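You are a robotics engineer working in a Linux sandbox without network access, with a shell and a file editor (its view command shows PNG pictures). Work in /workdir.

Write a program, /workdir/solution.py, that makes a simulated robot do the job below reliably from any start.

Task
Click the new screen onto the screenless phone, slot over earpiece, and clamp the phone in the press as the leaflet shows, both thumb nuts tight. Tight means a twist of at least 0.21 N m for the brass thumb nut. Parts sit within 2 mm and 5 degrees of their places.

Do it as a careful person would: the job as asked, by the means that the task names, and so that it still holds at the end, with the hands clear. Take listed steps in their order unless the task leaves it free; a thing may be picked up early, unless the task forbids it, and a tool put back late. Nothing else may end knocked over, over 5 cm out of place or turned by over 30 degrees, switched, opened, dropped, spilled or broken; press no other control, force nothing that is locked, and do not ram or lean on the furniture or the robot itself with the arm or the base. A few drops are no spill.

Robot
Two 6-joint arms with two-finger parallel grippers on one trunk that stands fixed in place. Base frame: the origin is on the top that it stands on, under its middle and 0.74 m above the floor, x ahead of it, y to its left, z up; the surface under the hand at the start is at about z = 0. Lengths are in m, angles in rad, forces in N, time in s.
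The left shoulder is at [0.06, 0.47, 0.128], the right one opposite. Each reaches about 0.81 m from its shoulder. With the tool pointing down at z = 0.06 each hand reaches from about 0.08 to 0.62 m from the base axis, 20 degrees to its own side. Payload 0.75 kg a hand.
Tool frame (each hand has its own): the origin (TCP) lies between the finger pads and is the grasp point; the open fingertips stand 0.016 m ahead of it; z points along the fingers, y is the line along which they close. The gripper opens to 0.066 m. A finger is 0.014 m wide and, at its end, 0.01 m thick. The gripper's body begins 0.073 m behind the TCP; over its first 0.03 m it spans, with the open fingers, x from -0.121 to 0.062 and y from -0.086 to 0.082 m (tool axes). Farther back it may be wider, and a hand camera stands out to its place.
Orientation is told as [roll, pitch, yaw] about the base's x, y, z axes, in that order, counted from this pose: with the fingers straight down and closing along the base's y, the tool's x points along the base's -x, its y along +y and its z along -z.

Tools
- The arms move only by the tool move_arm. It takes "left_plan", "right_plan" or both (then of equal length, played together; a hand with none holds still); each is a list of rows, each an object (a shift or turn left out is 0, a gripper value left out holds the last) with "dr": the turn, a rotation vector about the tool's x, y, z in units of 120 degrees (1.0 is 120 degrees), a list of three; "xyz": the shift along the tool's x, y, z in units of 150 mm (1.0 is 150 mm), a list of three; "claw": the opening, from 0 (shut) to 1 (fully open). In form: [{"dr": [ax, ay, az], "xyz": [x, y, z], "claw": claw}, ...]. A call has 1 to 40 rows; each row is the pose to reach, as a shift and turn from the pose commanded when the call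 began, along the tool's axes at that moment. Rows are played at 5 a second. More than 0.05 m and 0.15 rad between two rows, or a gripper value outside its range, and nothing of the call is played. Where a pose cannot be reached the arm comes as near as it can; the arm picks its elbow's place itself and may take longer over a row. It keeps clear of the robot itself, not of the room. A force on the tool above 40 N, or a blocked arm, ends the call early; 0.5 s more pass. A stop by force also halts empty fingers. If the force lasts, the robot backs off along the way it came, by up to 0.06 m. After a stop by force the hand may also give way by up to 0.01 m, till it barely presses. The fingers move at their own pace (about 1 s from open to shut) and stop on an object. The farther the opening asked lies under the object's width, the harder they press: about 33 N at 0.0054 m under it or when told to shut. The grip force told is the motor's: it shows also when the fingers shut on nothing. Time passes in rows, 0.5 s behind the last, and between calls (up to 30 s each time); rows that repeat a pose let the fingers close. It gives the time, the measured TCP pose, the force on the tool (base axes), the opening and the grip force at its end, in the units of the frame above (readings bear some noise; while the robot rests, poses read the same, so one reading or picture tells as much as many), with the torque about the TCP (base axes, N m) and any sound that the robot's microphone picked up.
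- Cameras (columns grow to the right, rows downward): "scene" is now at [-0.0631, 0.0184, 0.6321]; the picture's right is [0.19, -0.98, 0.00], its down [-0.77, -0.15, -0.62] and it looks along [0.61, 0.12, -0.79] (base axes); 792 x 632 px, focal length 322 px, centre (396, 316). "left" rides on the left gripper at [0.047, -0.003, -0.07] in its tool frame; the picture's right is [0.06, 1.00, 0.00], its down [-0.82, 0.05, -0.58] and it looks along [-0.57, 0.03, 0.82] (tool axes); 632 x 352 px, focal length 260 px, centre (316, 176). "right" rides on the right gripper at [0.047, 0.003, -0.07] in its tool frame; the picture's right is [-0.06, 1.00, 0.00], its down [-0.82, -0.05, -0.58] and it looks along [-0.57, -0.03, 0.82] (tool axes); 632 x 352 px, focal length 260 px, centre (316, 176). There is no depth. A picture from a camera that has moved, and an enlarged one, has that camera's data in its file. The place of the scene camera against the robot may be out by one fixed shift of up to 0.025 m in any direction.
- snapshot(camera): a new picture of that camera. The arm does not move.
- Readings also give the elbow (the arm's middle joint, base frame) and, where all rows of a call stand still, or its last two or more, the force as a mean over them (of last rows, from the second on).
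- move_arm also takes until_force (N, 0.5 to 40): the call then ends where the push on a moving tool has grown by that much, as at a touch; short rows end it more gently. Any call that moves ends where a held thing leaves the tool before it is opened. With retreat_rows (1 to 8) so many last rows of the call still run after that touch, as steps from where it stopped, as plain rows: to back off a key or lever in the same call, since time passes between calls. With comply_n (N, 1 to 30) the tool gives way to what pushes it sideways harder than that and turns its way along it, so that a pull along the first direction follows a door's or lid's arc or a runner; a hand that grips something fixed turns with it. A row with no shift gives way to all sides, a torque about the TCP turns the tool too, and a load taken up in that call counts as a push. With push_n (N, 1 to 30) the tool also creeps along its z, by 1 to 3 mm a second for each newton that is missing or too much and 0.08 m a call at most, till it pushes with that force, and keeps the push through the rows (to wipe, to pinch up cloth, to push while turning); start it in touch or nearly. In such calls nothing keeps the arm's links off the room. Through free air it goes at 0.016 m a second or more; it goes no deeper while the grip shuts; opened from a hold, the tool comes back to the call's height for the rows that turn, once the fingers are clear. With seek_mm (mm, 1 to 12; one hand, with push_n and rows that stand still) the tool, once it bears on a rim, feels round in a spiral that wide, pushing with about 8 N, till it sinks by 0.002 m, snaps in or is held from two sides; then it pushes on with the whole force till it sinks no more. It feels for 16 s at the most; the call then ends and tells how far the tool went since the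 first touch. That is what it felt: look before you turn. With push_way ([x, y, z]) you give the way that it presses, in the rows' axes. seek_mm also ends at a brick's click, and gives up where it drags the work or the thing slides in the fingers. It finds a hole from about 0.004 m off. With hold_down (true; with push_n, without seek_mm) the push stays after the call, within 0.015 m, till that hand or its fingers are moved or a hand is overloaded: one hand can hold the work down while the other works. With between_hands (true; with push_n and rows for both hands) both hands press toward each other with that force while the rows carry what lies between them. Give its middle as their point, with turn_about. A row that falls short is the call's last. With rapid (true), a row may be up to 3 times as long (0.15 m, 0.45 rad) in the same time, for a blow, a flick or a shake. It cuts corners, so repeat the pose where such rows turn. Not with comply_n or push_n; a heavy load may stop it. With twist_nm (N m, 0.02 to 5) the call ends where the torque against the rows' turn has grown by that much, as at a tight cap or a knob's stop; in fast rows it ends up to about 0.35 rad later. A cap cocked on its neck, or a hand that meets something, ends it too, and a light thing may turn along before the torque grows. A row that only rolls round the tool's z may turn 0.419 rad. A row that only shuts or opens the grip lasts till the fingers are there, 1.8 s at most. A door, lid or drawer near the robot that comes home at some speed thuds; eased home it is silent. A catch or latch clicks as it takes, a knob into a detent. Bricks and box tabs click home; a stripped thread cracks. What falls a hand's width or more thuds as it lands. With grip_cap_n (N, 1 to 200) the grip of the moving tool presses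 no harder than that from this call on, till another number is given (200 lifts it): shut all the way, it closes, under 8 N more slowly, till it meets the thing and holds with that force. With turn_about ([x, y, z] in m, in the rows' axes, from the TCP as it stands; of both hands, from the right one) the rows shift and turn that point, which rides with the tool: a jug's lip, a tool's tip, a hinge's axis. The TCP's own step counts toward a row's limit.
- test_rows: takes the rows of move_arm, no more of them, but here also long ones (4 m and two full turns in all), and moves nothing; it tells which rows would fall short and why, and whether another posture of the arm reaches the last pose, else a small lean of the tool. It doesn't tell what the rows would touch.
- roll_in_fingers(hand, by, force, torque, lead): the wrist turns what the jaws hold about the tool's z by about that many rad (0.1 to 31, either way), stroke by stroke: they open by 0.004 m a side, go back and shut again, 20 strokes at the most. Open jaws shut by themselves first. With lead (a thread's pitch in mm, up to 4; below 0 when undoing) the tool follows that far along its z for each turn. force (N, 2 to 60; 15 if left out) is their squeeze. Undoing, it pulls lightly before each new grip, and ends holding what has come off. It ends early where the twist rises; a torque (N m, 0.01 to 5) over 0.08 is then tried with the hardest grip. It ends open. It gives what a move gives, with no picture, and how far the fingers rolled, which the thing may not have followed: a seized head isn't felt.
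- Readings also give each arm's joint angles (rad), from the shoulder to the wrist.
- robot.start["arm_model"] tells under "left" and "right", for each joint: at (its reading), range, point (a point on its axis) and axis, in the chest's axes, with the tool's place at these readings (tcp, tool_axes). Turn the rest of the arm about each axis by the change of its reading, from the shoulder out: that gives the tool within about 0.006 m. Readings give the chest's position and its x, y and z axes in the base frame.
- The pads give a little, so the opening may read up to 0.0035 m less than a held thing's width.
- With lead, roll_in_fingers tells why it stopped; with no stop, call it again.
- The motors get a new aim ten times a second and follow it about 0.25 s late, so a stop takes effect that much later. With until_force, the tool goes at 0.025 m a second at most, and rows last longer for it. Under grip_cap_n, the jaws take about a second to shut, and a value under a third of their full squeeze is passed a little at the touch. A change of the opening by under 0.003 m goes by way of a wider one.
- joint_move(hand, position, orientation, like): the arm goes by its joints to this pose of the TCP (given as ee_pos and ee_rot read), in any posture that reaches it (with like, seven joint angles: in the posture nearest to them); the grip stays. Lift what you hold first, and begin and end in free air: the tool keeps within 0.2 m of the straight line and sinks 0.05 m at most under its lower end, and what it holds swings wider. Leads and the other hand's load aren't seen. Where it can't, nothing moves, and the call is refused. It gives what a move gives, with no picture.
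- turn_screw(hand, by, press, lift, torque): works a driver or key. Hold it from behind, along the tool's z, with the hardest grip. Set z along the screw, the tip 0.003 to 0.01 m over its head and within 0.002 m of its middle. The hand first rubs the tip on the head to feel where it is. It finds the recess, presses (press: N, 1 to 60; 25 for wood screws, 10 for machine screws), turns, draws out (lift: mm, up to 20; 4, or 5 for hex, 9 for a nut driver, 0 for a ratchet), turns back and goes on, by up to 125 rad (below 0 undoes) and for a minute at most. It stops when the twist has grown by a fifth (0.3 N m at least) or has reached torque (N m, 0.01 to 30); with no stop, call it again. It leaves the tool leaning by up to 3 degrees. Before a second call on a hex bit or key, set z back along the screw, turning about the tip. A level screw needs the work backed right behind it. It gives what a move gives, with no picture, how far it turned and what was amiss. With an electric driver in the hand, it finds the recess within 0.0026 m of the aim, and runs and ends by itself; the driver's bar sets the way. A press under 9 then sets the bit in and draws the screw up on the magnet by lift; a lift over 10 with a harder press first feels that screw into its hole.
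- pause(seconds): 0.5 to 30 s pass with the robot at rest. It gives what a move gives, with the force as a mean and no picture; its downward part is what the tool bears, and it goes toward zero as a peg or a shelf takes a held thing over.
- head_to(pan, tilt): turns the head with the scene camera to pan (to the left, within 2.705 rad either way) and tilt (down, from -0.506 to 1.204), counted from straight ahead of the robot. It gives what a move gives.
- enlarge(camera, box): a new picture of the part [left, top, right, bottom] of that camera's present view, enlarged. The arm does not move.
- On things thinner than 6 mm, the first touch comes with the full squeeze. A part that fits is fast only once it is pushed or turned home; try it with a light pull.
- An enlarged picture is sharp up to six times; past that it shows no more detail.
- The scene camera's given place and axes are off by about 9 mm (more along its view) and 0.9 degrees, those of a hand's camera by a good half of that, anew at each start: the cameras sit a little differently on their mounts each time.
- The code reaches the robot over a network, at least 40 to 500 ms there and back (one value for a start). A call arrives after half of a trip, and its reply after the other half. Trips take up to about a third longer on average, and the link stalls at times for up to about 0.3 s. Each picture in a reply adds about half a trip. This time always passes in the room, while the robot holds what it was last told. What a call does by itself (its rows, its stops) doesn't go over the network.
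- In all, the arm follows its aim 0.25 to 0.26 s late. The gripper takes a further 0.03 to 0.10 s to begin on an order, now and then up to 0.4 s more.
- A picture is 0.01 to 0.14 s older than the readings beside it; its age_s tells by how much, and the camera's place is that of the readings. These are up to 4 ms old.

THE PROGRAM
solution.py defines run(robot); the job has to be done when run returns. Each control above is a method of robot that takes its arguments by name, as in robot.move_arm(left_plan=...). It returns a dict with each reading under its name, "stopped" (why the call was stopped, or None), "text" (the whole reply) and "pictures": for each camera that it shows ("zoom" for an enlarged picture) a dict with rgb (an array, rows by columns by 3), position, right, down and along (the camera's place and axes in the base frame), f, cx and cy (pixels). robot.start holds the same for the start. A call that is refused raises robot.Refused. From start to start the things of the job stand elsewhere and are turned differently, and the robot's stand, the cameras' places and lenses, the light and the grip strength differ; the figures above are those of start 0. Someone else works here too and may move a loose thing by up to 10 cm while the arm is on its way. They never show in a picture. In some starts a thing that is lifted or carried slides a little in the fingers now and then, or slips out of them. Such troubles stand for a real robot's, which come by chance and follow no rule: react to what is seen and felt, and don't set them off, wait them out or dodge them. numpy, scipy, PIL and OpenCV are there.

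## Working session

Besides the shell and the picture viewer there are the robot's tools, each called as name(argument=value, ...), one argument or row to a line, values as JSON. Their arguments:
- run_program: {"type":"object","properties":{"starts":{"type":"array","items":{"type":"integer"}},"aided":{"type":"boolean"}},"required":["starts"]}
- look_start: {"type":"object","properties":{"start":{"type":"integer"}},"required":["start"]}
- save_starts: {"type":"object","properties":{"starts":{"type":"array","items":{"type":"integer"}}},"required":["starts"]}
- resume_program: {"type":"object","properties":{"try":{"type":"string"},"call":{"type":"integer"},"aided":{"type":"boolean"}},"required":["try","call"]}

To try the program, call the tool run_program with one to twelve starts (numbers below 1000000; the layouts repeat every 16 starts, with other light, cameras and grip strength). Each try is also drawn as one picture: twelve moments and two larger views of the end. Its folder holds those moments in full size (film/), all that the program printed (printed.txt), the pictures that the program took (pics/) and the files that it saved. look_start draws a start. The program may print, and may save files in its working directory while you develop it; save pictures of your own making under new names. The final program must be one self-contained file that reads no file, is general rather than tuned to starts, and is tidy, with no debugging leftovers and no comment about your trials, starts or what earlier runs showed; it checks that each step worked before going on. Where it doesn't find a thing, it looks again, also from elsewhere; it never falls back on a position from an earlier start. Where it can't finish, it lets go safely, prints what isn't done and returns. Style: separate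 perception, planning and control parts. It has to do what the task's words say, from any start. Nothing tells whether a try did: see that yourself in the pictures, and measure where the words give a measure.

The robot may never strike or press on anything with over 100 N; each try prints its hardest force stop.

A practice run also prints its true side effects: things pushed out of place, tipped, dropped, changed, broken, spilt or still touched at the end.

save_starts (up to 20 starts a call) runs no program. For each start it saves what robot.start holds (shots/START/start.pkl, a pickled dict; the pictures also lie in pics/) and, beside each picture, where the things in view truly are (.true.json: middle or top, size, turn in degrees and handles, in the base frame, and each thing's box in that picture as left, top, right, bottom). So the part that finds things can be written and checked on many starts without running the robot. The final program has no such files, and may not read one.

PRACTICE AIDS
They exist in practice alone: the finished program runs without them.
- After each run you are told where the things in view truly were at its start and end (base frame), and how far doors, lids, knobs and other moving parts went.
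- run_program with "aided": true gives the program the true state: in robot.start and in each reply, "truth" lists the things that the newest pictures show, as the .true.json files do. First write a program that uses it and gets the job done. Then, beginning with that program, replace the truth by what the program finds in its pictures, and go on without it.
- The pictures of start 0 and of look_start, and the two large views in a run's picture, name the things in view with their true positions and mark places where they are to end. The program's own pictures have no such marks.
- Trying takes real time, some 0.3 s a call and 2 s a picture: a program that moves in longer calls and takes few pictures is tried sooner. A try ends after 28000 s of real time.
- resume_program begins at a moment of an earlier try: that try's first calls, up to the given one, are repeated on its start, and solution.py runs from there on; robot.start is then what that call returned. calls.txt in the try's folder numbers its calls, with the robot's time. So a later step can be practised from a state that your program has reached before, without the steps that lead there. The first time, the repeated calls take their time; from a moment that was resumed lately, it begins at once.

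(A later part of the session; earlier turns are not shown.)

```bash
cd /workdir; cat src/e_control.py
```

```text
# =============================================================================
# Control
# =============================================================================

DOWN = np.diag([-1.0, 1.0, -1.0, 1.0])
JOINTS = [0, 1, 3, 4, 5, 6]
WAIST, SHOULDER, FOREARM, PITCH, ROLL = 0, 1, 3, 4, 5
TRAVEL_HEIGHT = 0.115


class Chain:
    """The kinematics of one arm."""

    def __init__(self, start, side):
        model, chest = start['arm_model'][side], np.array(start['chest position'])
        self.at = np.array(model['at'])[JOINTS]
        self.limits = np.array(model['range'])[JOINTS]
        self.points = np.array(model['point'])[JOINTS] + chest
        self.axes = np.array(model['axis'])[JOINTS]
        self.axes /= np.linalg.norm(self.axes, axis=1, keepdims=True)
        self.home = pose(model['tcp'] + chest, Rotation.from_matrix(np.array(model['tool_axes']).T).as_rotvec())
        self.shoulder = self.points[SHOULDER]
        self.clockwise = -np.sign(self.axes[ROLL, 2])
        self.wrist = apply(inv(self.home), self.points[PITCH])

    def forward(self, q):
        """The tool's pose and its Jacobian, in the tool's axes."""
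        T, points, axes = np.eye(4), [], []
        for point, axis, angle in zip(self.points, self.axes, q - self.at):
            points.append(apply(T, point))
            axes.append(T[:3, :3] @ axis)
            turn = pose(turn=axis * angle)
            turn[:3, 3] = point - turn[:3, :3] @ point
            T = T @ turn
        T, axes = T @ self.home, np.array(axes)
        return T, np.vstack([(np.cross(axes, T[:3, 3] - points) @ T[:3, :3]).T, (axes @ T[:3, :3]).T])

    def pose(self, q):
        return self.forward(q)[0]

    def inverse(self, T, q=None):
        q = self.guess(T) if q is None else q.copy()
        for _ in range(30):
            now, J = self.forward(q)
            miss = between(now, T)
            if norm(miss) < 1e-6:
                break
            step = np.linalg.solve(J.T @ J + 1e-5 * np.eye(6), J.T @ miss)
            q += step * min(1, 0.4 / np.abs(step).max())
        return q

    def guess(self, T):
        """The start posture, with the waist and the roll turned toward a pose."""
        (x0, y0), (x1, y1) = (self.points[PITCH] - self.shoulder)[:2], (apply(T, self.wrist) - self.shoulder)[:2]
        swing = wrap(np.arctan2(y1, x1) - np.arctan2(y0, x0))
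        q = self.at.copy()
        q[WAIST] += swing * np.sign(self.axes[WAIST, 2])
        q[ROLL] = wrap(q[ROLL] - self.clockwise * (yaw_of(T) - yaw_of(self.home) - swing))
        return q

    def stretch(self, T):
        """The distance from the shoulder to the wrist with the tool at a pose."""
        return norm(apply(T, self.wrist) - self.shoulder)

    def radius(self, q):
        return norm((self.pose(q)[:3, 3] - self.shoulder)[:2])


class HandError:
    """Learns how the true hand differs from its reading: by joint offsets, a shift, and a local rest."""

    OFFSETS = np.array([0.012, 0.012, 0.012, 0.025, 0.025, 0.04])
    LOCAL, OLD, NEW = spread(2, 2, 0.7, 0.7), spread(1.5, 1.5, 0.6, 0.6), spread(0.02, 0.02, 0.01, 0.01)

    def __init__(self, chain):
        self.chain = chain
        self.places, self.errors, self.weights = [], [], None

    def describe(self, q):
        T, J = self.chain.forward(q)
        return q, np.c_[J * self.OFFSETS, np.vstack([T[:3, :3].T * 5 * MM, np.zeros((3, 3))])]

    def covariance(self, a, b):
        return a[1] @ b[1].T + np.exp(-(norm(a[0] - b[0]) / 0.5) ** 2) * np.diag(self.LOCAL ** 2)

    def learn(self, q, error):
        older = [k for k, place in enumerate(self.places) if norm(place[0] - q) > 0.06][-25:]
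        self.places = [self.places[k] for k in older] + [self.describe(q)]
        self.errors = [self.errors[k] for k in older] + [error]
        K = np.block([[self.covariance(a, b) for b in self.places] for a in self.places])
        noise = np.concatenate([self.OLD] * len(older) + [self.NEW])
        self.weights = np.linalg.solve(K + np.diag(noise ** 2), np.concatenate(self.errors))

    def at(self, q):
        if not self.places:
            return np.zeros(6)
        here = self.describe(q)
        return np.hstack([self.covariance(here, place) for place in self.places]) @ self.weights


class Arm:
    """Moves one soft arm so that its true hand comes to the pose asked for.

    The joints sag, stick and then jump. Each aim therefore leads its joint by
    the friction, and fine moves are repeated until the readings are right.
    """

    JUMP, BIAS = 0.002, np.array([3, 6, 6, 5, 5, 4]) * 1e-3
    PUSHING = 18.0

    def __init__(self, robot, side, sounds):
        self.robot, self.side, self.sounds = robot, side, sounds
        self.chain = Chain(robot.start, side)
        self.error = HandError(self.chain)
        self.hand = Body('hand', gripper_shape())
        self.blades = [Body('blade', blade_shape(k), parent=self.hand) for k in (-1, 1)]
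        self.bulk = [self.hand] + self.blades
        self.q = np.array(robot.start[side + '_joint angles'])[JOINTS]
        self.reply = None
        self.read(robot.start)
        self.aim, self.bias, self.load = self.q.copy(), np.zeros(6), 0.0
        self.camera = Body('camera', parent=self.hand)
        self.camera.put(camera_pose(robot.start['pictures'][side]))
        self.mount = self.camera.local
        self.finger_views = []
        self.calibrate_camera(View(robot.start['pictures'][side], self.camera))
        self.parked = False

    # ----- readings -----

    def read(self, reply):
        if reply is not self.reply:
            self.sounds += re.findall('[a-z]+', reply.get('heard') or '')
        self.reply = reply
        turn = Rotation.from_euler('xyz', reply[self.side + '_ee_rot']).as_rotvec()
        self.q = self.chain.inverse(pose(reply[self.side + '_ee_pos'], turn) @ DOWN,
                                    np.array(reply[self.side + '_joint angles'])[JOINTS])
        self.gap = reply[self.side + '_finger_gap']
        self.hand.local = self.true_pose(self.q)
        for k, blade in zip((-1, 1), self.blades):
            blade.local = pose((0, k * self.gap / 2, 0))

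    def true_pose(self, q):
        return moved(self.chain.pose(q), self.error.at(q))

    def joints_for(self, T, near=None):
        q = self.chain.inverse(T, near)
        for _ in range(3):
            q = self.chain.inverse(T @ inv(moved(np.eye(4), self.error.at(q))), q)
        return q

    def learn(self):
        """Take the hand's present, measured pose as true."""
        self.error.learn(self.q, between(self.chain.pose(self.q), self.hand.world))

    def picture(self):
        return View(self.robot.snapshot(camera=self.side)['pictures'][self.side], self.camera)

    def calibrate_camera(self, view):
        """Find how the camera sits on the hand, from the fingers that it sees."""
        fingers = [Body('finger', finger_shape(k), blade.local, self.hand) for k, blade in zip((-1, 1), self.blades)]
        self.finger_views += [(view, finger) for finger in fingers]
        self.camera.local = self.mount
        Fit(self.finger_views, {self.camera: spread(4.5, 5, 0.35, 0.35)}, []).search((4, 2, 1)).refine()

    # ----- moves -----

    def sag(self, q):
        T = self.chain.pose(q)
        outward = (T[:3, 3] - self.chain.shoulder)[:2]
        lean = T[:2, 2] @ outward / norm(outward)
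        shoulder = (42 + 6.5 * self.load) * norm(outward) - 2.5
        return np.array([0, shoulder, 8.5 + 0.8 * self.load, 0, 8 * lean, 0]) * 1e-3 + self.bias

    def friction(self, q):
        return np.array([2.3, 3.5 + 23 * self.chain.radius(q), 7.5, 3.5, 4, 4]) * 1e-3

    def command(self, control, **arguments):
        try:
            self.read(control(**arguments))
        except self.robot.Refused as refusal:
            raise Trouble('the %s arm refused a move (%s)' % (self.side, refusal))

    def play(self, aims, claw=None, **options):
        """Send joint aims as rows. Tells whether they all ran; a stop is a trouble unless the options ask for one."""
        self.parked = False
        for k in range(0, len(aims), 40):
            origin, rows = self.chain.pose(self.aim), []
            for aim in aims[k:k + 40]:
                step = between(origin, self.chain.pose(aim))
                rows.append({'xyz': (step[:3] / 0.15).tolist(), 'dr': (step[3:] / (120 * DEG)).tolist()})
            if claw is not None:
                rows[0]['claw'] = claw
            self.command(self.robot.move_arm, **{self.side + '_plan': rows}, **options)
            self.aim = aim
            stop = self.reply['stopped'] or ('out of reach' in self.reply['text'] and 'out of reach')
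            if stop:
                self.rest()
                demand(options, 'the %s arm was %s' % (self.side, stop.split(';')[0]))
                return False
        return True

    def move_by_joints(self, aim):
        """Set the aim outright. Rows only shift it."""
        T = self.chain.pose(aim)
        self.command(self.robot.joint_move, hand=self.side, position=T[:3, 3].tolist(),
                     orientation=Rotation.from_matrix((T @ DOWN)[:3, :3]).as_euler('xyz').tolist(),
                     like=list(self.reply[self.side + '_joint angles']))
        self.aim = aim

    def rest(self):
        """After a stop, whose place is not told: aim so that the arm stays where it is."""
        self.aim = self.q.copy()
        self.move_by_joints(self.q - self.sag(self.q))

    def spaced(self, aims, stride):
        """The aims with others between them, so that no row is too long."""
        out, last = [], self.aim
        for aim in aims:
            step = between(self.chain.pose(last), self.chain.pose(aim))
            count = int(max(norm(step[:3]) / stride, norm(step[3:]) / 0.12, np.abs(aim - last).max() / 0.12)) + 1
            out += [last + (aim - last) * (k + 1) / count for k in range(count)]
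            last = aim
        return out

    def follow(self, way, stride, claw=None, rest=True, **options):
        """Go along joint readings. At the end the aim lets the joints rest, unless they are to push on."""
        aims, anchor, sense = [], self.q, np.zeros(6)
        for q in way:
            moves = np.abs(q - anchor) > 0.0012
            sense, anchor = np.where(moves, np.sign(q - anchor), sense), np.where(moves, q, anchor)
            aims.append(q - self.sag(q) + sense * self.friction(q))
        last = way[-1] - self.sag(way[-1]) if rest else aims[-1]
        self.play(self.spaced(aims, stride) + [aims[-1], last], claw, **options)

    def line(self, start, target, stride):
        """Joint readings along the straight way from a posture to a pose."""
        origin, way = self.true_pose(start), [start]
        step = between(origin, target)
        count = int(max(norm(step[:3]) / stride, norm(step[3:]) / 0.1)) + 1
        for k in range(count):
            way.append(self.joints_for(moved(origin, step * (k + 1) / count), way[-1]))
        return way[1:]

    def go(self, *targets, stride=14 * MM, **options):
        """Go straight to each pose in turn."""
        way = [self.q]
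        for target in targets:
            way += self.line(way[-1], target, stride)
        self.follow(way[1:], 30 * MM, **options)

    def travel(self, *targets, claw=None, lack=lambda T: TRAVEL_HEIGHT - T[2, 3]):
        """Up, over the poses, clear of the mast and down to the last. lack(pose) tells how far the way must rise."""
        def lifted(T):
            return raised(T, max(lack(T), 0))

        up = self.line(self.q, lifted(self.hand.world), 10 * MM)
        tops = [self.joints_for(lifted(T)) for T in targets]
        across = [up[-1]]
        for goal in [self.clear_of_mast(q) for q in across + tops] + tops[-1:]:
            across += list(np.linspace(across[-1], goal, int(np.abs(goal - across[-1]).max() / 0.02) + 2)[1:])
        across = [self.joints_for(lifted(self.true_pose(q)), q) for q in self.thinned(across)]
        self.follow(self.thinned([self.q] + up) + across + self.line(tops[-1], targets[-1], 20 * MM), 45 * MM, claw)

    def thinned(self, way):
        """The way after its first posture, with as few rows as a calm pace allows."""
        out = [way[0]]
        for q, after in zip(way[1:], way[2:]):
            step = between(self.chain.pose(out[-1]), self.chain.pose(after))
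            if norm(step[:3]) > 32 * MM or norm(step[3:]) > 0.115:
                out.append(q)
        return out[1:] + [way[-1]]

    def clear_of_mast(self, q):
        q = q.copy()
        while norm(self.chain.pose(q)[:2, 3]) < 0.21:
            q[WAIST] -= 0.02
        return q

    def park(self):
        """Go out of the way, to where the arm hides nothing."""
        if not self.parked:
            place = pose((0.3, self.chain.shoulder[1], 0.22)) @ DOWN
            if self.hand.world[2, 3] < 0.2:
                self.travel(place)
            self.move_by_joints(self.chain.inverse(place))
            self.parked = True

    def nudge(self, miss):
        """Lessen miss(q), a vector in m, with the joints that promise most for their jumps."""
        now = miss(self.q)
        J = np.array([miss(self.q + 1e-3 * unit) - now for unit in np.eye(6)]).T / 1e-3
        options = []
        for chosen in list(product((False, True), repeat=6))[1:]:
            step, part = np.zeros(6), J[:, chosen]
            step[list(chosen)] = -np.linalg.solve(part.T @ part + 4e-4 * np.eye(sum(chosen)), part.T @ now)
            if np.all(np.abs(step[list(chosen)]) > 0.0013):
                options.append((norm(now + J @ step) ** 2 + norm(part * self.JUMP) ** 2, step))
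        if options:
            step = min(options, key=FIRST)[1]
            goal = self.q + step
            self.follow([goal], 30 * MM)
            left_over = (step != 0) * np.clip(self.q - goal, -0.005, 0.005)
            self.bias = np.clip(self.bias + 0.2 * left_over, -self.BIAS, self.BIAS)

    def settle(self, miss, good, tries):
        """Nudge until good(miss) holds, but do not keep pushing on something."""
        for _ in range(tries):
            if good(miss(self.q)) or norm(self.reply[self.side + '_force']) > self.PUSHING:
                return
            self.nudge(miss)

    def by_shoulder(self, q, height):
        """The posture that lies higher by the shoulder's turn alone."""
        return q - np.eye(6)[SHOULDER] * height / self.chain.radius(q)

    def sink(self, depth, **options):
        """Go down by the shoulder alone, while the other joints stick where they are."""
        self.follow([self.by_shoulder(self.q, -depth * k) for k in (0.3, 0.65, 1)], 30 * MM, **options)

    def ease(self, force):
        """Take the aim back until the hand presses with no more than about this force."""
        share, resting = force / max(norm(self.reply[self.side + '_force']), force), self.q - self.sag(self.q)
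        if share < 0.8:
            self.play([resting + share * (self.aim - resting)])

    def wipe(self, shift, force):
        """Press down on what is just below, and keep pressing along a level shift."""
        way = self.line(self.q, shifted(self.hand.world, shift), max(3.5 * MM, norm(shift) / 26))
        down = -self.chain.pose(self.aim)[2, :3]
        self.follow([self.q] * 9 + way, 30 * MM, push_n=force, push_way=down.tolist())
        self.rest()

    @property
    def wound(self):
        """How far the wrist is rolled from its middle, clockwise from above."""
        return self.chain.clockwise * self.q[ROLL]

    @property
    def roll_lag(self):
        """How far the wrist's roll trails its aim, clockwise from above."""
        return self.chain.clockwise * self.aim[ROLL] - self.wound

    def roll_to(self, angle, gap=None, **options):
        """Turn the hand about its own axis, after opening to a gap if one is given. Tells whether it got there."""
        turn = np.eye(6)[ROLL] * (self.chain.clockwise * angle - self.aim[ROLL])
        aims = list(np.linspace(self.aim, self.aim + turn, int(norm(turn) / 0.4) + 2))
        return self.play(aims if gap else aims[1:], gap and gap / FULL_GAP, **options)

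    def grip(self, gap):
        """Open to a gap, or shut with 0."""
        self.play([self.aim], claw=min(gap / FULL_GAP, 1.0))
```

```bash
cd /workdir; cat src/b_shapes.py src/f_plan.py; ./build.sh final; awk 'length>120' solution.py; python3 -m pyflakes solution.py 2>&1 | head
```

```text
STUD_X, STUD_TOP = 84 * MM, 61 * MM
RIB_TOP, RIB_SPACING = 14 * MM, 82 * MM
THREAD_LEAD = 1.25 * MM / (2 * np.pi)
WHEEL_MIDDLE = np.array([0, 0, 9.9]) * MM
FINGER_TIP = np.array([4.0, 0, 15.8]) * MM
FULL_GAP = 66 * MM


def surround(colour, half_length, half_width, weight, pieces=1):
    """Patches that ask for another colour all round a rectangle, whose long sides may be cut in pieces."""
    x, y, cuts = half_length, half_width, np.linspace(-half_length, half_length, pieces + 1)
    boxes = [(a, b, *side) for a, b in zip(cuts, cuts[1:]) for side in ((y + 5, y + 9), (-y - 9, -y - 5))]
    boxes += [(x + 5, x + 9, -y, y), (-x - 9, -x - 5, -y, y)]
    return [(colour, -weight / len(boxes), *box) for box in boxes]


def press_shape():
    x, y = 111.65, 45.25
    s = Shape(2 * x, 2 * y, 14)
    s.frame(-x, x, -y, y, 13.3, (30, 14))
    s.frame(-x, x, -y, y, 0.5, (14, 6), weight=0.3)
    s.block(-x, x, -y, y, 0, 13.3)
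    for k in (-1, 1):
        s.line((k * 133.5, -11.7, 5.5), (k * 133.5, 11.7, 5.5), 5)
        for j in (-1, 1):
            s.line((k * x, j * 11.7, 5.5), (k * 133.5, j * 11.7, 5.5), 4)
        s.ring(k * 124, 0, 8.8, 4.5, 10, weight=0.5)
        s.block(k * x, k * 133.5, -11.7, 11.7, 0, 5.4)
        s.rod(k * 84, 0, 15, 58.8, 3.9, 16)
        s.ring(k * 84, 0, 13.8, 3.9, 12)
        s.ring(k * 84, 0, 43.6, 3.9, 12, weight=0.5)
        s.ring(k * 84, 0, 60.8, 2.9, 12)
        s.drum(k * 84, 0, 13.8, 58.8, 3.9)
    s.patches = [('grey', 1, -108, 108, -42, 42)] + surround('grey', 111, 45, 0.9)
    return s


def mould_shape():
    x, y, floor, wall = 96.9, 25.9, 7.7, 11.8
    s = Shape(2 * x, 2 * y, 8)
    s.block(-x, x, -y, y, 0, floor)
    for k in (-1, 1):
        s.ring(k * 84, 0, floor, 4.87, 16)
        for z, weight in ((floor, 1), (0.2, 0.4)):
            s.line((k * x, -y, z), (k * x, y, z), 10, weight=weight)
            s.line((-48.8, k * y, z), (48.8, k * y, z), 18, weight=weight)
            for j in (-1, 1):
                s.line((k * 65.7, j * y, z), (k * x, j * y, z), 6, weight=weight)
        for end in (64, 65.7):
            s.line((k * end, -30, wall), (k * end, 30, wall), 8, weight=0.5)
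        s.block(k * 48.8, k * 65.7, -32.8, 32.8, 0, floor)
        s.block(k * 64, k * 65.7, -32.8, 32.8, 0, wall)
        for j in (-1, 1):
            s.line((k * 48.8, j * 32.8, wall), (k * 65.7, j * 32.8, wall), 4)
            s.line((k * 48.8, j * 32.8, 0.2), (k * 65.7, j * 32.8, 0.2), 4, weight=0.4)
            s.line((k * 48.8, j * 31, wall), (k * 64, j * 31, wall), 3, weight=0.4)
            s.line((k * 48.8, j * y, floor), (k * 48.8, j * 30, floor), 2)
            s.block(k * 48.8, k * 65.7, j * 31, j * 32.8, 0, wall)
    s.patches = [('green', 1, -94, 94, -22, 22)] + surround('green', 97, 29, 0.5)
    return s


def slab_shape(x, y, top, colour):
    """The pad or the plate: a slab with a hole for each stud."""
    s = Shape(2 * x, 2 * y, top)
    s.frame(-x, x, -y, y, top - 0.3, (32, 12))
    s.frame(-x, x, -y, y, 0.25, (24, 8), weight=0.4)
    s.block(-x, x, -y, y, 0, top - 0.3)
    for k in (-1, 1):
        s.ring(k * 84, 0, top - 0.3, 4.85, 16)
    s.patches = [(colour, 1, 3 - x, x - 3, 3 - y, y - 3)] + surround(colour, x, y + 3, 1.4, pieces=2)
    return s


def phone_shape():
    """The open phone, with its earpiece toward -x."""
    x, y, floor = 62.45, 29.42, 5.5
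    s = Shape(2 * x, 2 * y, floor, symmetry=2 * np.pi)
    s.frame(-x, x, -y, y, 6.7, (18, 8), LESS_RED, 0.5, corner=7.9)
    s.frame(-58.67, 58.67, -25.58, 25.58, floor, (18, 8), DARKER, 0.7, corner=4.7)
    s.frame(-22.05, 46.1, -20, 20, floor, (16, 10), LIGHTER)
    s.frame(-44.1, -30.1, -14, 14, floor, (4, 8), BLUER)
    s.frame(-56.1, -51.1, -8, 8, floor, (1, 4), LIGHTER)
    s.ring(-53.6, 15, floor, 2.3, 8, LIGHTER)
    s.block(-x, x, -y, y, 0, floor, corner=7.9)
    s.patches = [('brass', 0.6, -42, -32, -12, 12), ('dim', 0.4, -19, 43, -17, 17), ('brass', -0.5, -24, 50, -22, 22),
                 ('brass', -0.3, -58, -50, -20, 20), ('dark', -0.2, -28, -25, -20, 20), ('dark', -0.2, 49, 55, -20, 20)]
    return s


def screen_shape():
    """The screen, with its slot toward -x."""
    x, y, top = 61, 28.13, 2
    s = Shape(2 * x, 2 * y, top, symmetry=2 * np.pi)
    s.frame(-x, x, -y, y, top, (18, 10), DARKER, 0.7, corner=7)
    s.frame(-45.76, 45.76, -25.3, 25.3, top, (20, 12), LIGHTER)
    s.frame(47.8, 57.7, -26.8, -15, top, (3, 3), REDDER)
    s.frame(-54.75, -51.9, -5.5, 5.5, top, (0, 3), LIGHTER)
    s.ring(-53.3, 14.9, top, 1.57, 6, LIGHTER)
    s.block(-x, x, -y, y, 0, top, corner=7)
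    s.patches = [('dim', 0.35, -42, 42, -22, 22), ('white', 0.2, -58, -49, -24, -10), ('white', 0.2, 49, 58, -8, 24),
                 ('green', 0.25, 50, 56, -24, -16), ('green', -0.3, -58, 44, -24, 24),
                 ('white', -0.2, -42, 42, -22, 22)]
    return s


def nut_shape():
    """A thumb nut: a wheel with a hub under it."""
    s = Shape(30, 30, 16, symmetry=0)
    s.ring(0, 0, 15.55, 15, 40)
    s.ring(0, 0, 15.55, 4.35, 16)
    s.ring(0, 0, 4.2, 15, 32, weight=0.6)
    s.ring(0, 0, 0.1, 8.7, 24)
    s.ring(0, 0, 0.1, 4.35, 16)
    s.rod(0, 0, 5, 14.5, 15, 4, 0.5)
    s.drum(0, 0, 4.2, 15.55, 15)
    s.drum(0, 0, 0.1, 4.2, 8.7)
    s.patches = [('brass or glare', 1, -10, 10, -10, 10)] + surround('brass or glare', 15, 15, 0.7)
    return s


def mat_shape(x, y, rows, half_length):
    """A mat with its middle at x, y, and the raised blocks on which parts are laid out."""
    s = Shape()
    s.block(x - 115, x + 115, y - 125, y + 125, 0, 4)
    for row in rows:
        s.block(-half_length, half_length, row - 21.5, row + 21.5, 0, 14)
    return s


def robot_shape(shoulders):
    """The feet of the mast and of the arms."""
    s = Shape()
    s.drum(0, 0, 0, 250, 30)
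    s.drum(0, 0, 0, 25, 60)
    for x, y, _ in shoulders:
        s.drum(x / MM, y / MM, 0, 180, 92)
        s.drum(x / MM, y / MM, 0, 20, 105)
    return s


def finger_shape(k):
    """The finger on the tool's side k (1 or -1), in the tool's axes with the gripper shut."""
    s = Shape()
    s.line((8, -k * 0.13, 15.85), (-0.84, -k * 0.2, 15.72), 10)
    s.line((-0.84, -k * 0.2, 15.72), (-18.88, k * 4.73, -35), 30)
    s.line((8.82, k * 2.0, 15.84), (16.1, k * 17.4, -20), 30)
    s.line((2.4, k * 1.9, -1.3), (7.16, k * 4.15, -25), 12)
    return s


def blade_shape(k):
    """The room that a finger takes, a little widened."""
    s = Shape()
    s.hull([(x, k * y, z) for x, y, z in [(-1.5, -0.8, 16.5), (9.6, -0.8, 16.5), (-1.5, 2.8, 16.5), (9.6, 2.8, 16.5),
                                         (-27, 6, -55), (-27, 28, -55), (24, 6, -55), (24, 30, -55),
                                         (18, 20, -22), (-15, 20, -22)]])
    s.block(10, 27, k * 3, k * 27, -55, -30)
    s.block(-30, 28, k * 3, k * 45, -75, -55)
    return s


def gripper_shape():
    """The room that the gripper's body takes: rail, housing, camera and wrist."""
    s = Shape()
    s.block(-30, 30, -86, 86, -105, -73)
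    s.block(-121, -30, -30, 30, -150, -73)
    s.hull([(x, y, z) for x, z in [(30, -82), (64, -58), (77, -77), (43, -101)] for y in (-22, 22)])
    s.block(-40, 40, -45, 45, -240, -105)
    return s


# =============================================================================
# Planning
# =============================================================================

Move = namedtuple('Move', 'cost arm source grasp goal scrapes', defaults=[False])

# Of each part in the press: how high its underside lies when it is seated and when it enters its guide,
# and how high the things under the fingertips stand. Then how far the fingertips should reach below its
# underside for a firm hold, how closely it must be lined up, and its weight (N).
Handling = namedtuple('Handling', 'seat entry ledge depth play weight')
HANDLING = {name: Handling(*np.array(sizes) * MM, weight) for name, sizes, weight in [
    ('mould', (14.0, 61.0, 14.0, 3.0, 1.0), 1.0), ('phone', (22.0, 26.0, 14.0, 4.5, 0.85), 0.8),
    ('screen', (28.5, 29.5, 28.7, 6.5, 0.6), 0.2), ('pad', (29.5, 61.0, 29.5, 3.5, 1.0), 1.1),
    ('plate', (37.5, 61.0, 37.5, 2.5, 1.0), 3.0), ('nut', (55.0, 61.0, 47.5, -2.0, 0.9), 0.7)]}
PLATE_TOP = 47.5 * MM
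LONGEST_STRETCH, TABLE_FRONT = 0.59, 0.53
TIP_CORNERS = FINGER_TIP + np.array([[-4.8, 0, 0], [4.8, 0, 0]]) * MM
FINGER_PAD = FINGER_TIP - (0, 0, 4 * MM)


def opening_for(part):
    return min(part.shape.width + 14 * MM, FULL_GAP)


def tool_over(yaw, lean, height, centre=FINGER_TIP):
    """The tool's pose with a point of it over the origin, and with the fingertips at a height."""
    turn = flat(0, 0, 0, yaw) @ DOWN @ pose(turn=(0, lean, 0))
    return shifted(turn, (*-apply(turn, centre)[:2], height - apply(turn, TIP_CORNERS)[:, 2].min()))


def grasp_pose(part, yaw, lean, along, depth):
    """The tool's pose in a part's axes. A nut is held on the wrist's own axis."""
    return shifted(tool_over(yaw, lean, -depth, FINGER_TIP * (part.shape.symmetry > 0, 1, 1)), (along, 0, 0))


def is_upset(part):
    """Whether this is a nut that lies on its rim or on its back."""
    return not part.shape.symmetry and tilt_of(part.world) > 45 * DEG


def is_slab(part):
    """Whether a part goes over both studs."""
    return part.shape.length > 2 * STUD_X


def alike(part, T):
    """All poses in which a part lies just as it does at T."""
    return [T @ flat(0, 0, 0, yaw) for yaw in np.arange(0, 2 * np.pi - 0.01, part.shape.symmetry or 15 * DEG)]


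def cloud(shape, spacing=7 * MM):
    """Points all over a shape's solids."""
    points = []
    for corners in shape.corners:
        for k, a in enumerate(corners):
            points += [np.linspace(a, b, int(norm(a - b) / spacing) + 2) for b in corners[:k]]
    return np.unique((np.vstack(points) / (3 * MM)).round(), axis=0) * 3 * MM


def finger_sweep(part, margin):
    """Points on the fingers all along their way from open to shut on a part, in the tool's axes."""
    back, front = TIP_CORNERS[:, 0]
    return np.array([(x, k * (gap / 2 + y), FINGER_TIP[2] - h)
                     for gap in np.linspace(part.shape.width, opening_for(part), 3) for k in (-1, 1)
                     for h in np.array([0, 8, 16, 28, 40]) * MM for y in (0.1 * h, 2.8 * MM + 0.45 * h + margin)
                     for x in np.linspace(back - 0.35 * h - margin, front + 0.22 * h + margin, 4)])


class Planner:
    """Chooses the arm and the grasp that take a part from where it is to where it belongs."""

    LEANS = np.array([0, 5, -5, 10, -10, 15, -15, 20, -20, 25, -25, 30, -30]) * DEG
    TIPS = np.array([(32, -52), (-46, 36), (25, -40), (-30, 32), (12, -45), (-15, 36), (0, -50), (0, 0)]) * DEG

    def __init__(self, bench, arms):
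        self.bench, self.arms = bench, arms
        self.body_points = cloud(gripper_shape())

    def reach_cost(self, arm, T):
        stretch = arm.chain.stretch(raised(T, max(TRAVEL_HEIGHT - T[2, 3], 0)))
        roll = abs(arm.chain.guess(T)[ROLL])
        if stretch > LONGEST_STRETCH or roll > 2.8:
            return np.inf
        near_leaflet = apply(T, self.body_points[::20])[:, 0].max() - 0.5
        return 80 * max(stretch - 0.56, 0) + 0.3 * roll + 30 * max(near_leaflet, 0)

    @staticmethod
    def joints_allow(arm, T):
        for target in (T, raised(T, max(TRAVEL_HEIGHT - T[2, 3], 0))):
            q = arm.chain.inverse(target)
            inside = np.all((q > arm.chain.limits[:, 0] + 0.08) & (q < arm.chain.limits[:, 1] - 0.08))
            if not inside or q[PITCH] < 0.3 or norm(between(arm.chain.pose(q), target)) > 1e-4:
                return False
        return True

    def crowding(self, part, T):
        """The cost of the gripper's body coming near the robot, or near the things other than a part."""
        points = apply(T, self.body_points)
        room, from_robot = self.bench.room(points, [part]), self.bench.fixtures[0].distance(points)
        return max(6 - room / MM, 0) ** 2 / 5 + max(22 - from_robot / MM, 0) / 2 if room > 0 else np.inf

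    def moves(self, part, goals):
        """The possible moves with the firmest hold, the cheapest first, as far as reach can tell."""
        found = []
        alongs = [0, 12, -12] if is_slab(part) else [0, 15, -15, 30, -30] if part.shape.symmetry else [0]
        sources = alike(part, part.world)
        yaws = (0, np.pi) if part.shape.symmetry > np.pi else (0,)
        for arm, yaw, lean, along in product(self.arms, yaws, self.LEANS, alongs):
            grasp = grasp_pose(part, yaw, lean, along * MM, HANDLING[part.name].depth)
            starts = sorted((self.reach_cost(arm, T @ grasp), k) for k, T in enumerate(sources))[:12]
            if starts[0][0] < np.inf:
                ends = sorted((self.reach_cost(arm, T @ grasp), k) for k, T in enumerate(goals))[:2]
                awkward = 0.08 * abs(lean) / DEG + 0.06 * abs(along)
                found += [Move(awkward + a + b, arm, sources[k], grasp, goals[j]) for a, k in starts for b, j in ends]
        return sorted((move for move in found if move.cost < np.inf), key=lambda move: move.cost)

    def rise_for(self, part, points):
        """How far points must rise to be above all things but a part."""
        return (self.bench.ground(points, [part]) - points[:, 2]).max()

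    def fitted(self, part, move, sweeps):
        """The move with the fingertips no deeper than the ground allows. It is void if too little is held then."""
        start = move.source @ move.grasp
        rise, wide_rise = (self.rise_for(part, apply(start, sweep)) / move.source[2, 2] for sweep in sweeps)
        if part.shape.top + HANDLING[part.name].depth - rise < min(0.7 * part.shape.top, 4.5 * MM):
            return move._replace(cost=np.inf)
        cost = move.cost + 0.1 * (max(rise, 0) + max(wide_rise, 0)) / MM
        return move._replace(grasp=raised(move.grasp, max(rise, 0)), cost=cost, scrapes=rise > -1.2 * MM)

    def best(self, part, goals, avoid=()):
        """The best move that the joints allow and that leaves room for the fingers and the gripper, or None."""
        best, sweeps = Move(np.inf, *[None] * 4), [finger_sweep(part, margin * MM) for margin in (1.5, 6)]
        for move in self.moves(part, goals)[:400]:
            if move.cost >= best.cost:
                break
            move = self.fitted(part, move, sweeps)
            start, end = move.source @ move.grasp, move.goal @ move.grasp
            if move.cost < best.cost and self.joints_allow(move.arm, start) and self.joints_allow(move.arm, end):
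                cost = move.cost + self.crowding(part, start) + self.crowding(part, end)
                cost += 1.5 * sum(norm(between(start, tried) * (1, 1, 1, 0.05, 0.05, 0.05)) < 6 * MM for tried in avoid)
                if cost < best.cost:
                    best = move._replace(cost=cost)
        return best if best.cost < np.inf else None

    def ways_out(self, part, without):
        """Level shifts, the shortest first, that take a part past everything to flat ground with room to grip it."""
        sole, lengths = apply(part.world, part.shape.sole(1.5 * MM)), np.arange(1, 41) * 5 * MM
        strips = [(x * MM, k * (part.shape.width / 2 + y * MM), 0)
                  for x, y, k in product((-20, 0, 20), (10, 20), (-1, 1))]
        berth = apply(level_over(part, 0), np.vstack([part.shape.sole(-4 * MM), strips]))
        highest = np.maximum(sole[:, 2], self.bench.ground(sole, without)) + 1 * MM
        found = []
        for angle in yaw_of(part.world) + np.arange(24) * 15 * DEG:
            shifts = lengths[:, None] * (np.cos(angle), np.sin(angle), 0)
            swept = [(points + shifts[:, None]).reshape(-1, 3) for points in (sole, berth)]
            under, round_about = (self.bench.ground(points, without).reshape(len(shifts), -1) for points in swept)
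            on_table = berth[:, 0].max() + shifts[:, 0] < TABLE_FRONT
            passes = np.logical_and.accumulate((under <= highest).all(axis=1) & on_table)
            ends = (np.ptp(round_about, axis=1) < 0.5 * MM) & (round_about.max(axis=1) < 5 * MM) & (lengths > 18 * MM)
            found += list(shifts[passes & ends][:1])
        return sorted(found, key=norm)

    def drag(self, part, goals):
        """The arm, the tool's pose and the shift that drag a part free, pushing no nut aside if possible. Or None."""
        lying = part.local
        starts = self.approaches(flat(*apply(lying, (0, 0, part.shape.top)), yaw_of(lying)))
        for without in ([part], [part] + [nut for nut in self.bench.nuts if nut not in self.bench.stack]):
            options = []
            for shift in self.ways_out(part, without)[:10]:
                hands = [(arm, T) for arm, T in starts if self.reach_cost(arm, shifted(T, shift)) < np.inf
                         and self.joints_allow(arm, shifted(T, shift))]
                if hands and len(options) < 4:
                    part.local = shifted(level_over(part, 3 * MM), shift)
                    move = self.best(part, goals)
                    part.local = lying
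                    options.append((25 * norm(shift) + (8 if move is None else move.cost), *hands[0], shift))
            if options:
                return min(options, key=FIRST)[1:]
        return None

    def bare_spots(self, shape, side):
        """Level poses on the bare table within reach of both arms, those toward a side (y) first."""
        spots = [flat(x, y, 0, yaw) for x in np.arange(0.12, 0.25, 0.02) for y in np.arange(-0.2, 0.21, 0.04)
                 for yaw in ((np.pi / 2, np.pi / 3, 2 * np.pi / 3) if shape.symmetry else (0,))]
        return sorted((T for T in spots if self.bench.is_bare(T, shape)), key=lambda T: norm(T[:2, 3] - (0.17, side)))

    def relay(self, part, goals):
        """A move to a bare spot from which the other arm can go on, or None."""
        moves = (self.best(part, alike(part, spot)) for spot in self.bare_spots(part.shape, 0.3 * goals[0][1, 3])[:4])
        return next((move for move in moves if move is not None), None)

    def cost_at(self, arm, part, T):
        """The cost of a far leaning tool's pose by reach, by room and by how awkward it is for the wrist."""
        cost = self.reach_cost(arm, T)
        if cost == np.inf or not self.joints_allow(arm, T):
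            return np.inf
        q = arm.chain.inverse(T)
        return cost + self.crowding(part, T) + 2 * max(abs(q[FOREARM]) - 0.9, 0) + 3 * max(0.8 - q[PITCH], 0)

    def tipping(self, nut):
        """A move that leans the hand over to tip a nut from its back to its rim, or from there upright. Or None."""
        axis, middle = nut.world[:3, 2], apply(nut.world, WHEEL_MIDDLE)
        yaws = np.arctan2(axis[1], axis[0]) + np.arange(12) * 30 * DEG
        sweeps, options = [finger_sweep(nut, margin * MM) for margin in (1.5, 5)], []
        for yaw, (first, then) in product(yaws, self.TIPS):
            start = shifted(tool_over(yaw, first, middle[2] - 5 * MM, FINGER_PAD), middle * (1, 1, 0))
            rise, wide_rise = (self.rise_for(nut, apply(start, sweep)) for sweep in sweeps)
            grasp = inv(nut.world) @ raised(start, max(rise + 2 * MM, 0))
            left = tilt_of(tool_over(0, then, 0) @ inv(grasp))
            if abs(start[:3, 1] @ axis) < 0.2 and rise < 2.5 * MM:
                cost = 0.03 * max(left / DEG - 20, 0) + 6 * (left > 62 * DEG) + 6 * (left > 106 * DEG)
                cost += 0.1 * max(wide_rise, 0) / MM
                options += [(cost + self.cost_at(arm, nut, nut.world @ grasp), arm, grasp, then) for arm in self.arms]
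        best, spots = Move(np.inf, *[None] * 4), self.bare_spots(nut.shape, middle[1])[:36:2]
        for cost, arm, grasp, lean in sorted(options, key=FIRST)[:8]:
            for spot, yaw in product(spots if cost < best.cost else (), yaws):
                goal = spot @ tool_over(yaw, lean, 0, FINGER_PAD) @ inv(grasp)
                goal = raised(goal, -nut.shape.lowest(goal))
                again = shifted(tool_over(yaw, 0, 10 * MM), spot[:3, 3])
                total = cost + self.reach_cost(arm, again) + 3 * norm(spot[:2, 3] - middle[:2])
                if total < best.cost:
                    total += self.cost_at(arm, nut, goal @ grasp)
                    best = min(best, Move(total, arm, nut.world, grasp, goal), key=lambda move: move.cost)
        return best if best.cost < np.inf else None

    def approaches(self, spot, centre=FINGER_TIP):
        """Arms and tool poses with the fingertips at a level pose, the easiest first."""
        options = []
        for arm, yaw, lean in product(self.arms, np.arange(0, 360, 30) * DEG, self.LEANS):
            T = spot @ tool_over(yaw, lean, 0, centre)
            options.append((self.reach_cost(arm, T) + 0.08 * abs(lean) / DEG + 1.2 * abs(np.sin(yaw)), arm, T))
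        options = sorted((option for option in options if option[0] < np.inf), key=FIRST)[:16]
        options = [(cost + self.crowding(None, T), arm, T) for cost, arm, T in options if self.joints_allow(arm, T)]
        return [option[1:] for option in sorted(options, key=FIRST) if option[0] < np.inf]

    def staging(self, arm, part, entry):
        """Poses that take a held part over open ground to beside the press, where a fall does the least harm."""
        x, y, _ = (part.world - self.bench.press.world)[:3, 3]
        beyond = x > 0 and abs(y) < 0.1 + part.shape.length / 2
        for beside in ([85 * MM, 45 * MM] if beyond else []) + [max(-85 * MM, 0.2 - entry[0, 3])]:
            stage = shifted(entry, (beside, 0, 0))
            corner = shifted(stage, (0, np.clip((part.world - entry)[1, 3], -0.19, 0.19), 0))
            way = [T for T in (corner, stage) if self.reach_cost(arm, T @ inv(part.local)) < np.inf]
            if way and way[-1] is stage:
                return way
        return [stage]

    def touch(self, part, x, y):
        """The arm and the tool's pose with which shut fingers press on a point of a part's top."""
        options = self.approaches(flat(*apply(part.world, (x, y, part.shape.top)), yaw_of(part.world)))
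        demand(options, 'the %s is out of reach' % part.name)
        return options[0]

    def lookouts(self, x, y):
        """Arms and tool poses, from two sides at most, from which a hand's camera looks down on a spot."""
        options = self.approaches(flat(x, y, 0.15, 0), centre=(-0.05, 0, 0.16))
        return options[:1] + [option for option in options if option[1][:3, 0] @ options[0][1][:3, 0] < 0.6][:1]

    def turner(self, nut):
        """The arm that reaches a nut best with an upright hand, and that hand's pose in mid-stroke."""
        T = flat(*nut.world[:2, 3], PLATE_TOP, 0) @ grasp_pose(nut, 0, 0, 0, -6.5 * MM)
        arm = min(self.arms, key=lambda arm: arm.chain.stretch(T))
        return arm, T @ pose(turn=(0, 0, -arm.chain.clockwise * arm.chain.guess(T)[ROLL]))


2402 solution.py
python3.13: No module named pyflakes
```

```bash
cd /workdir; rm -rf src_049; cp -r src src_049; cp solution.py solution_049_final.py.bak
```

```text
(no output)
```

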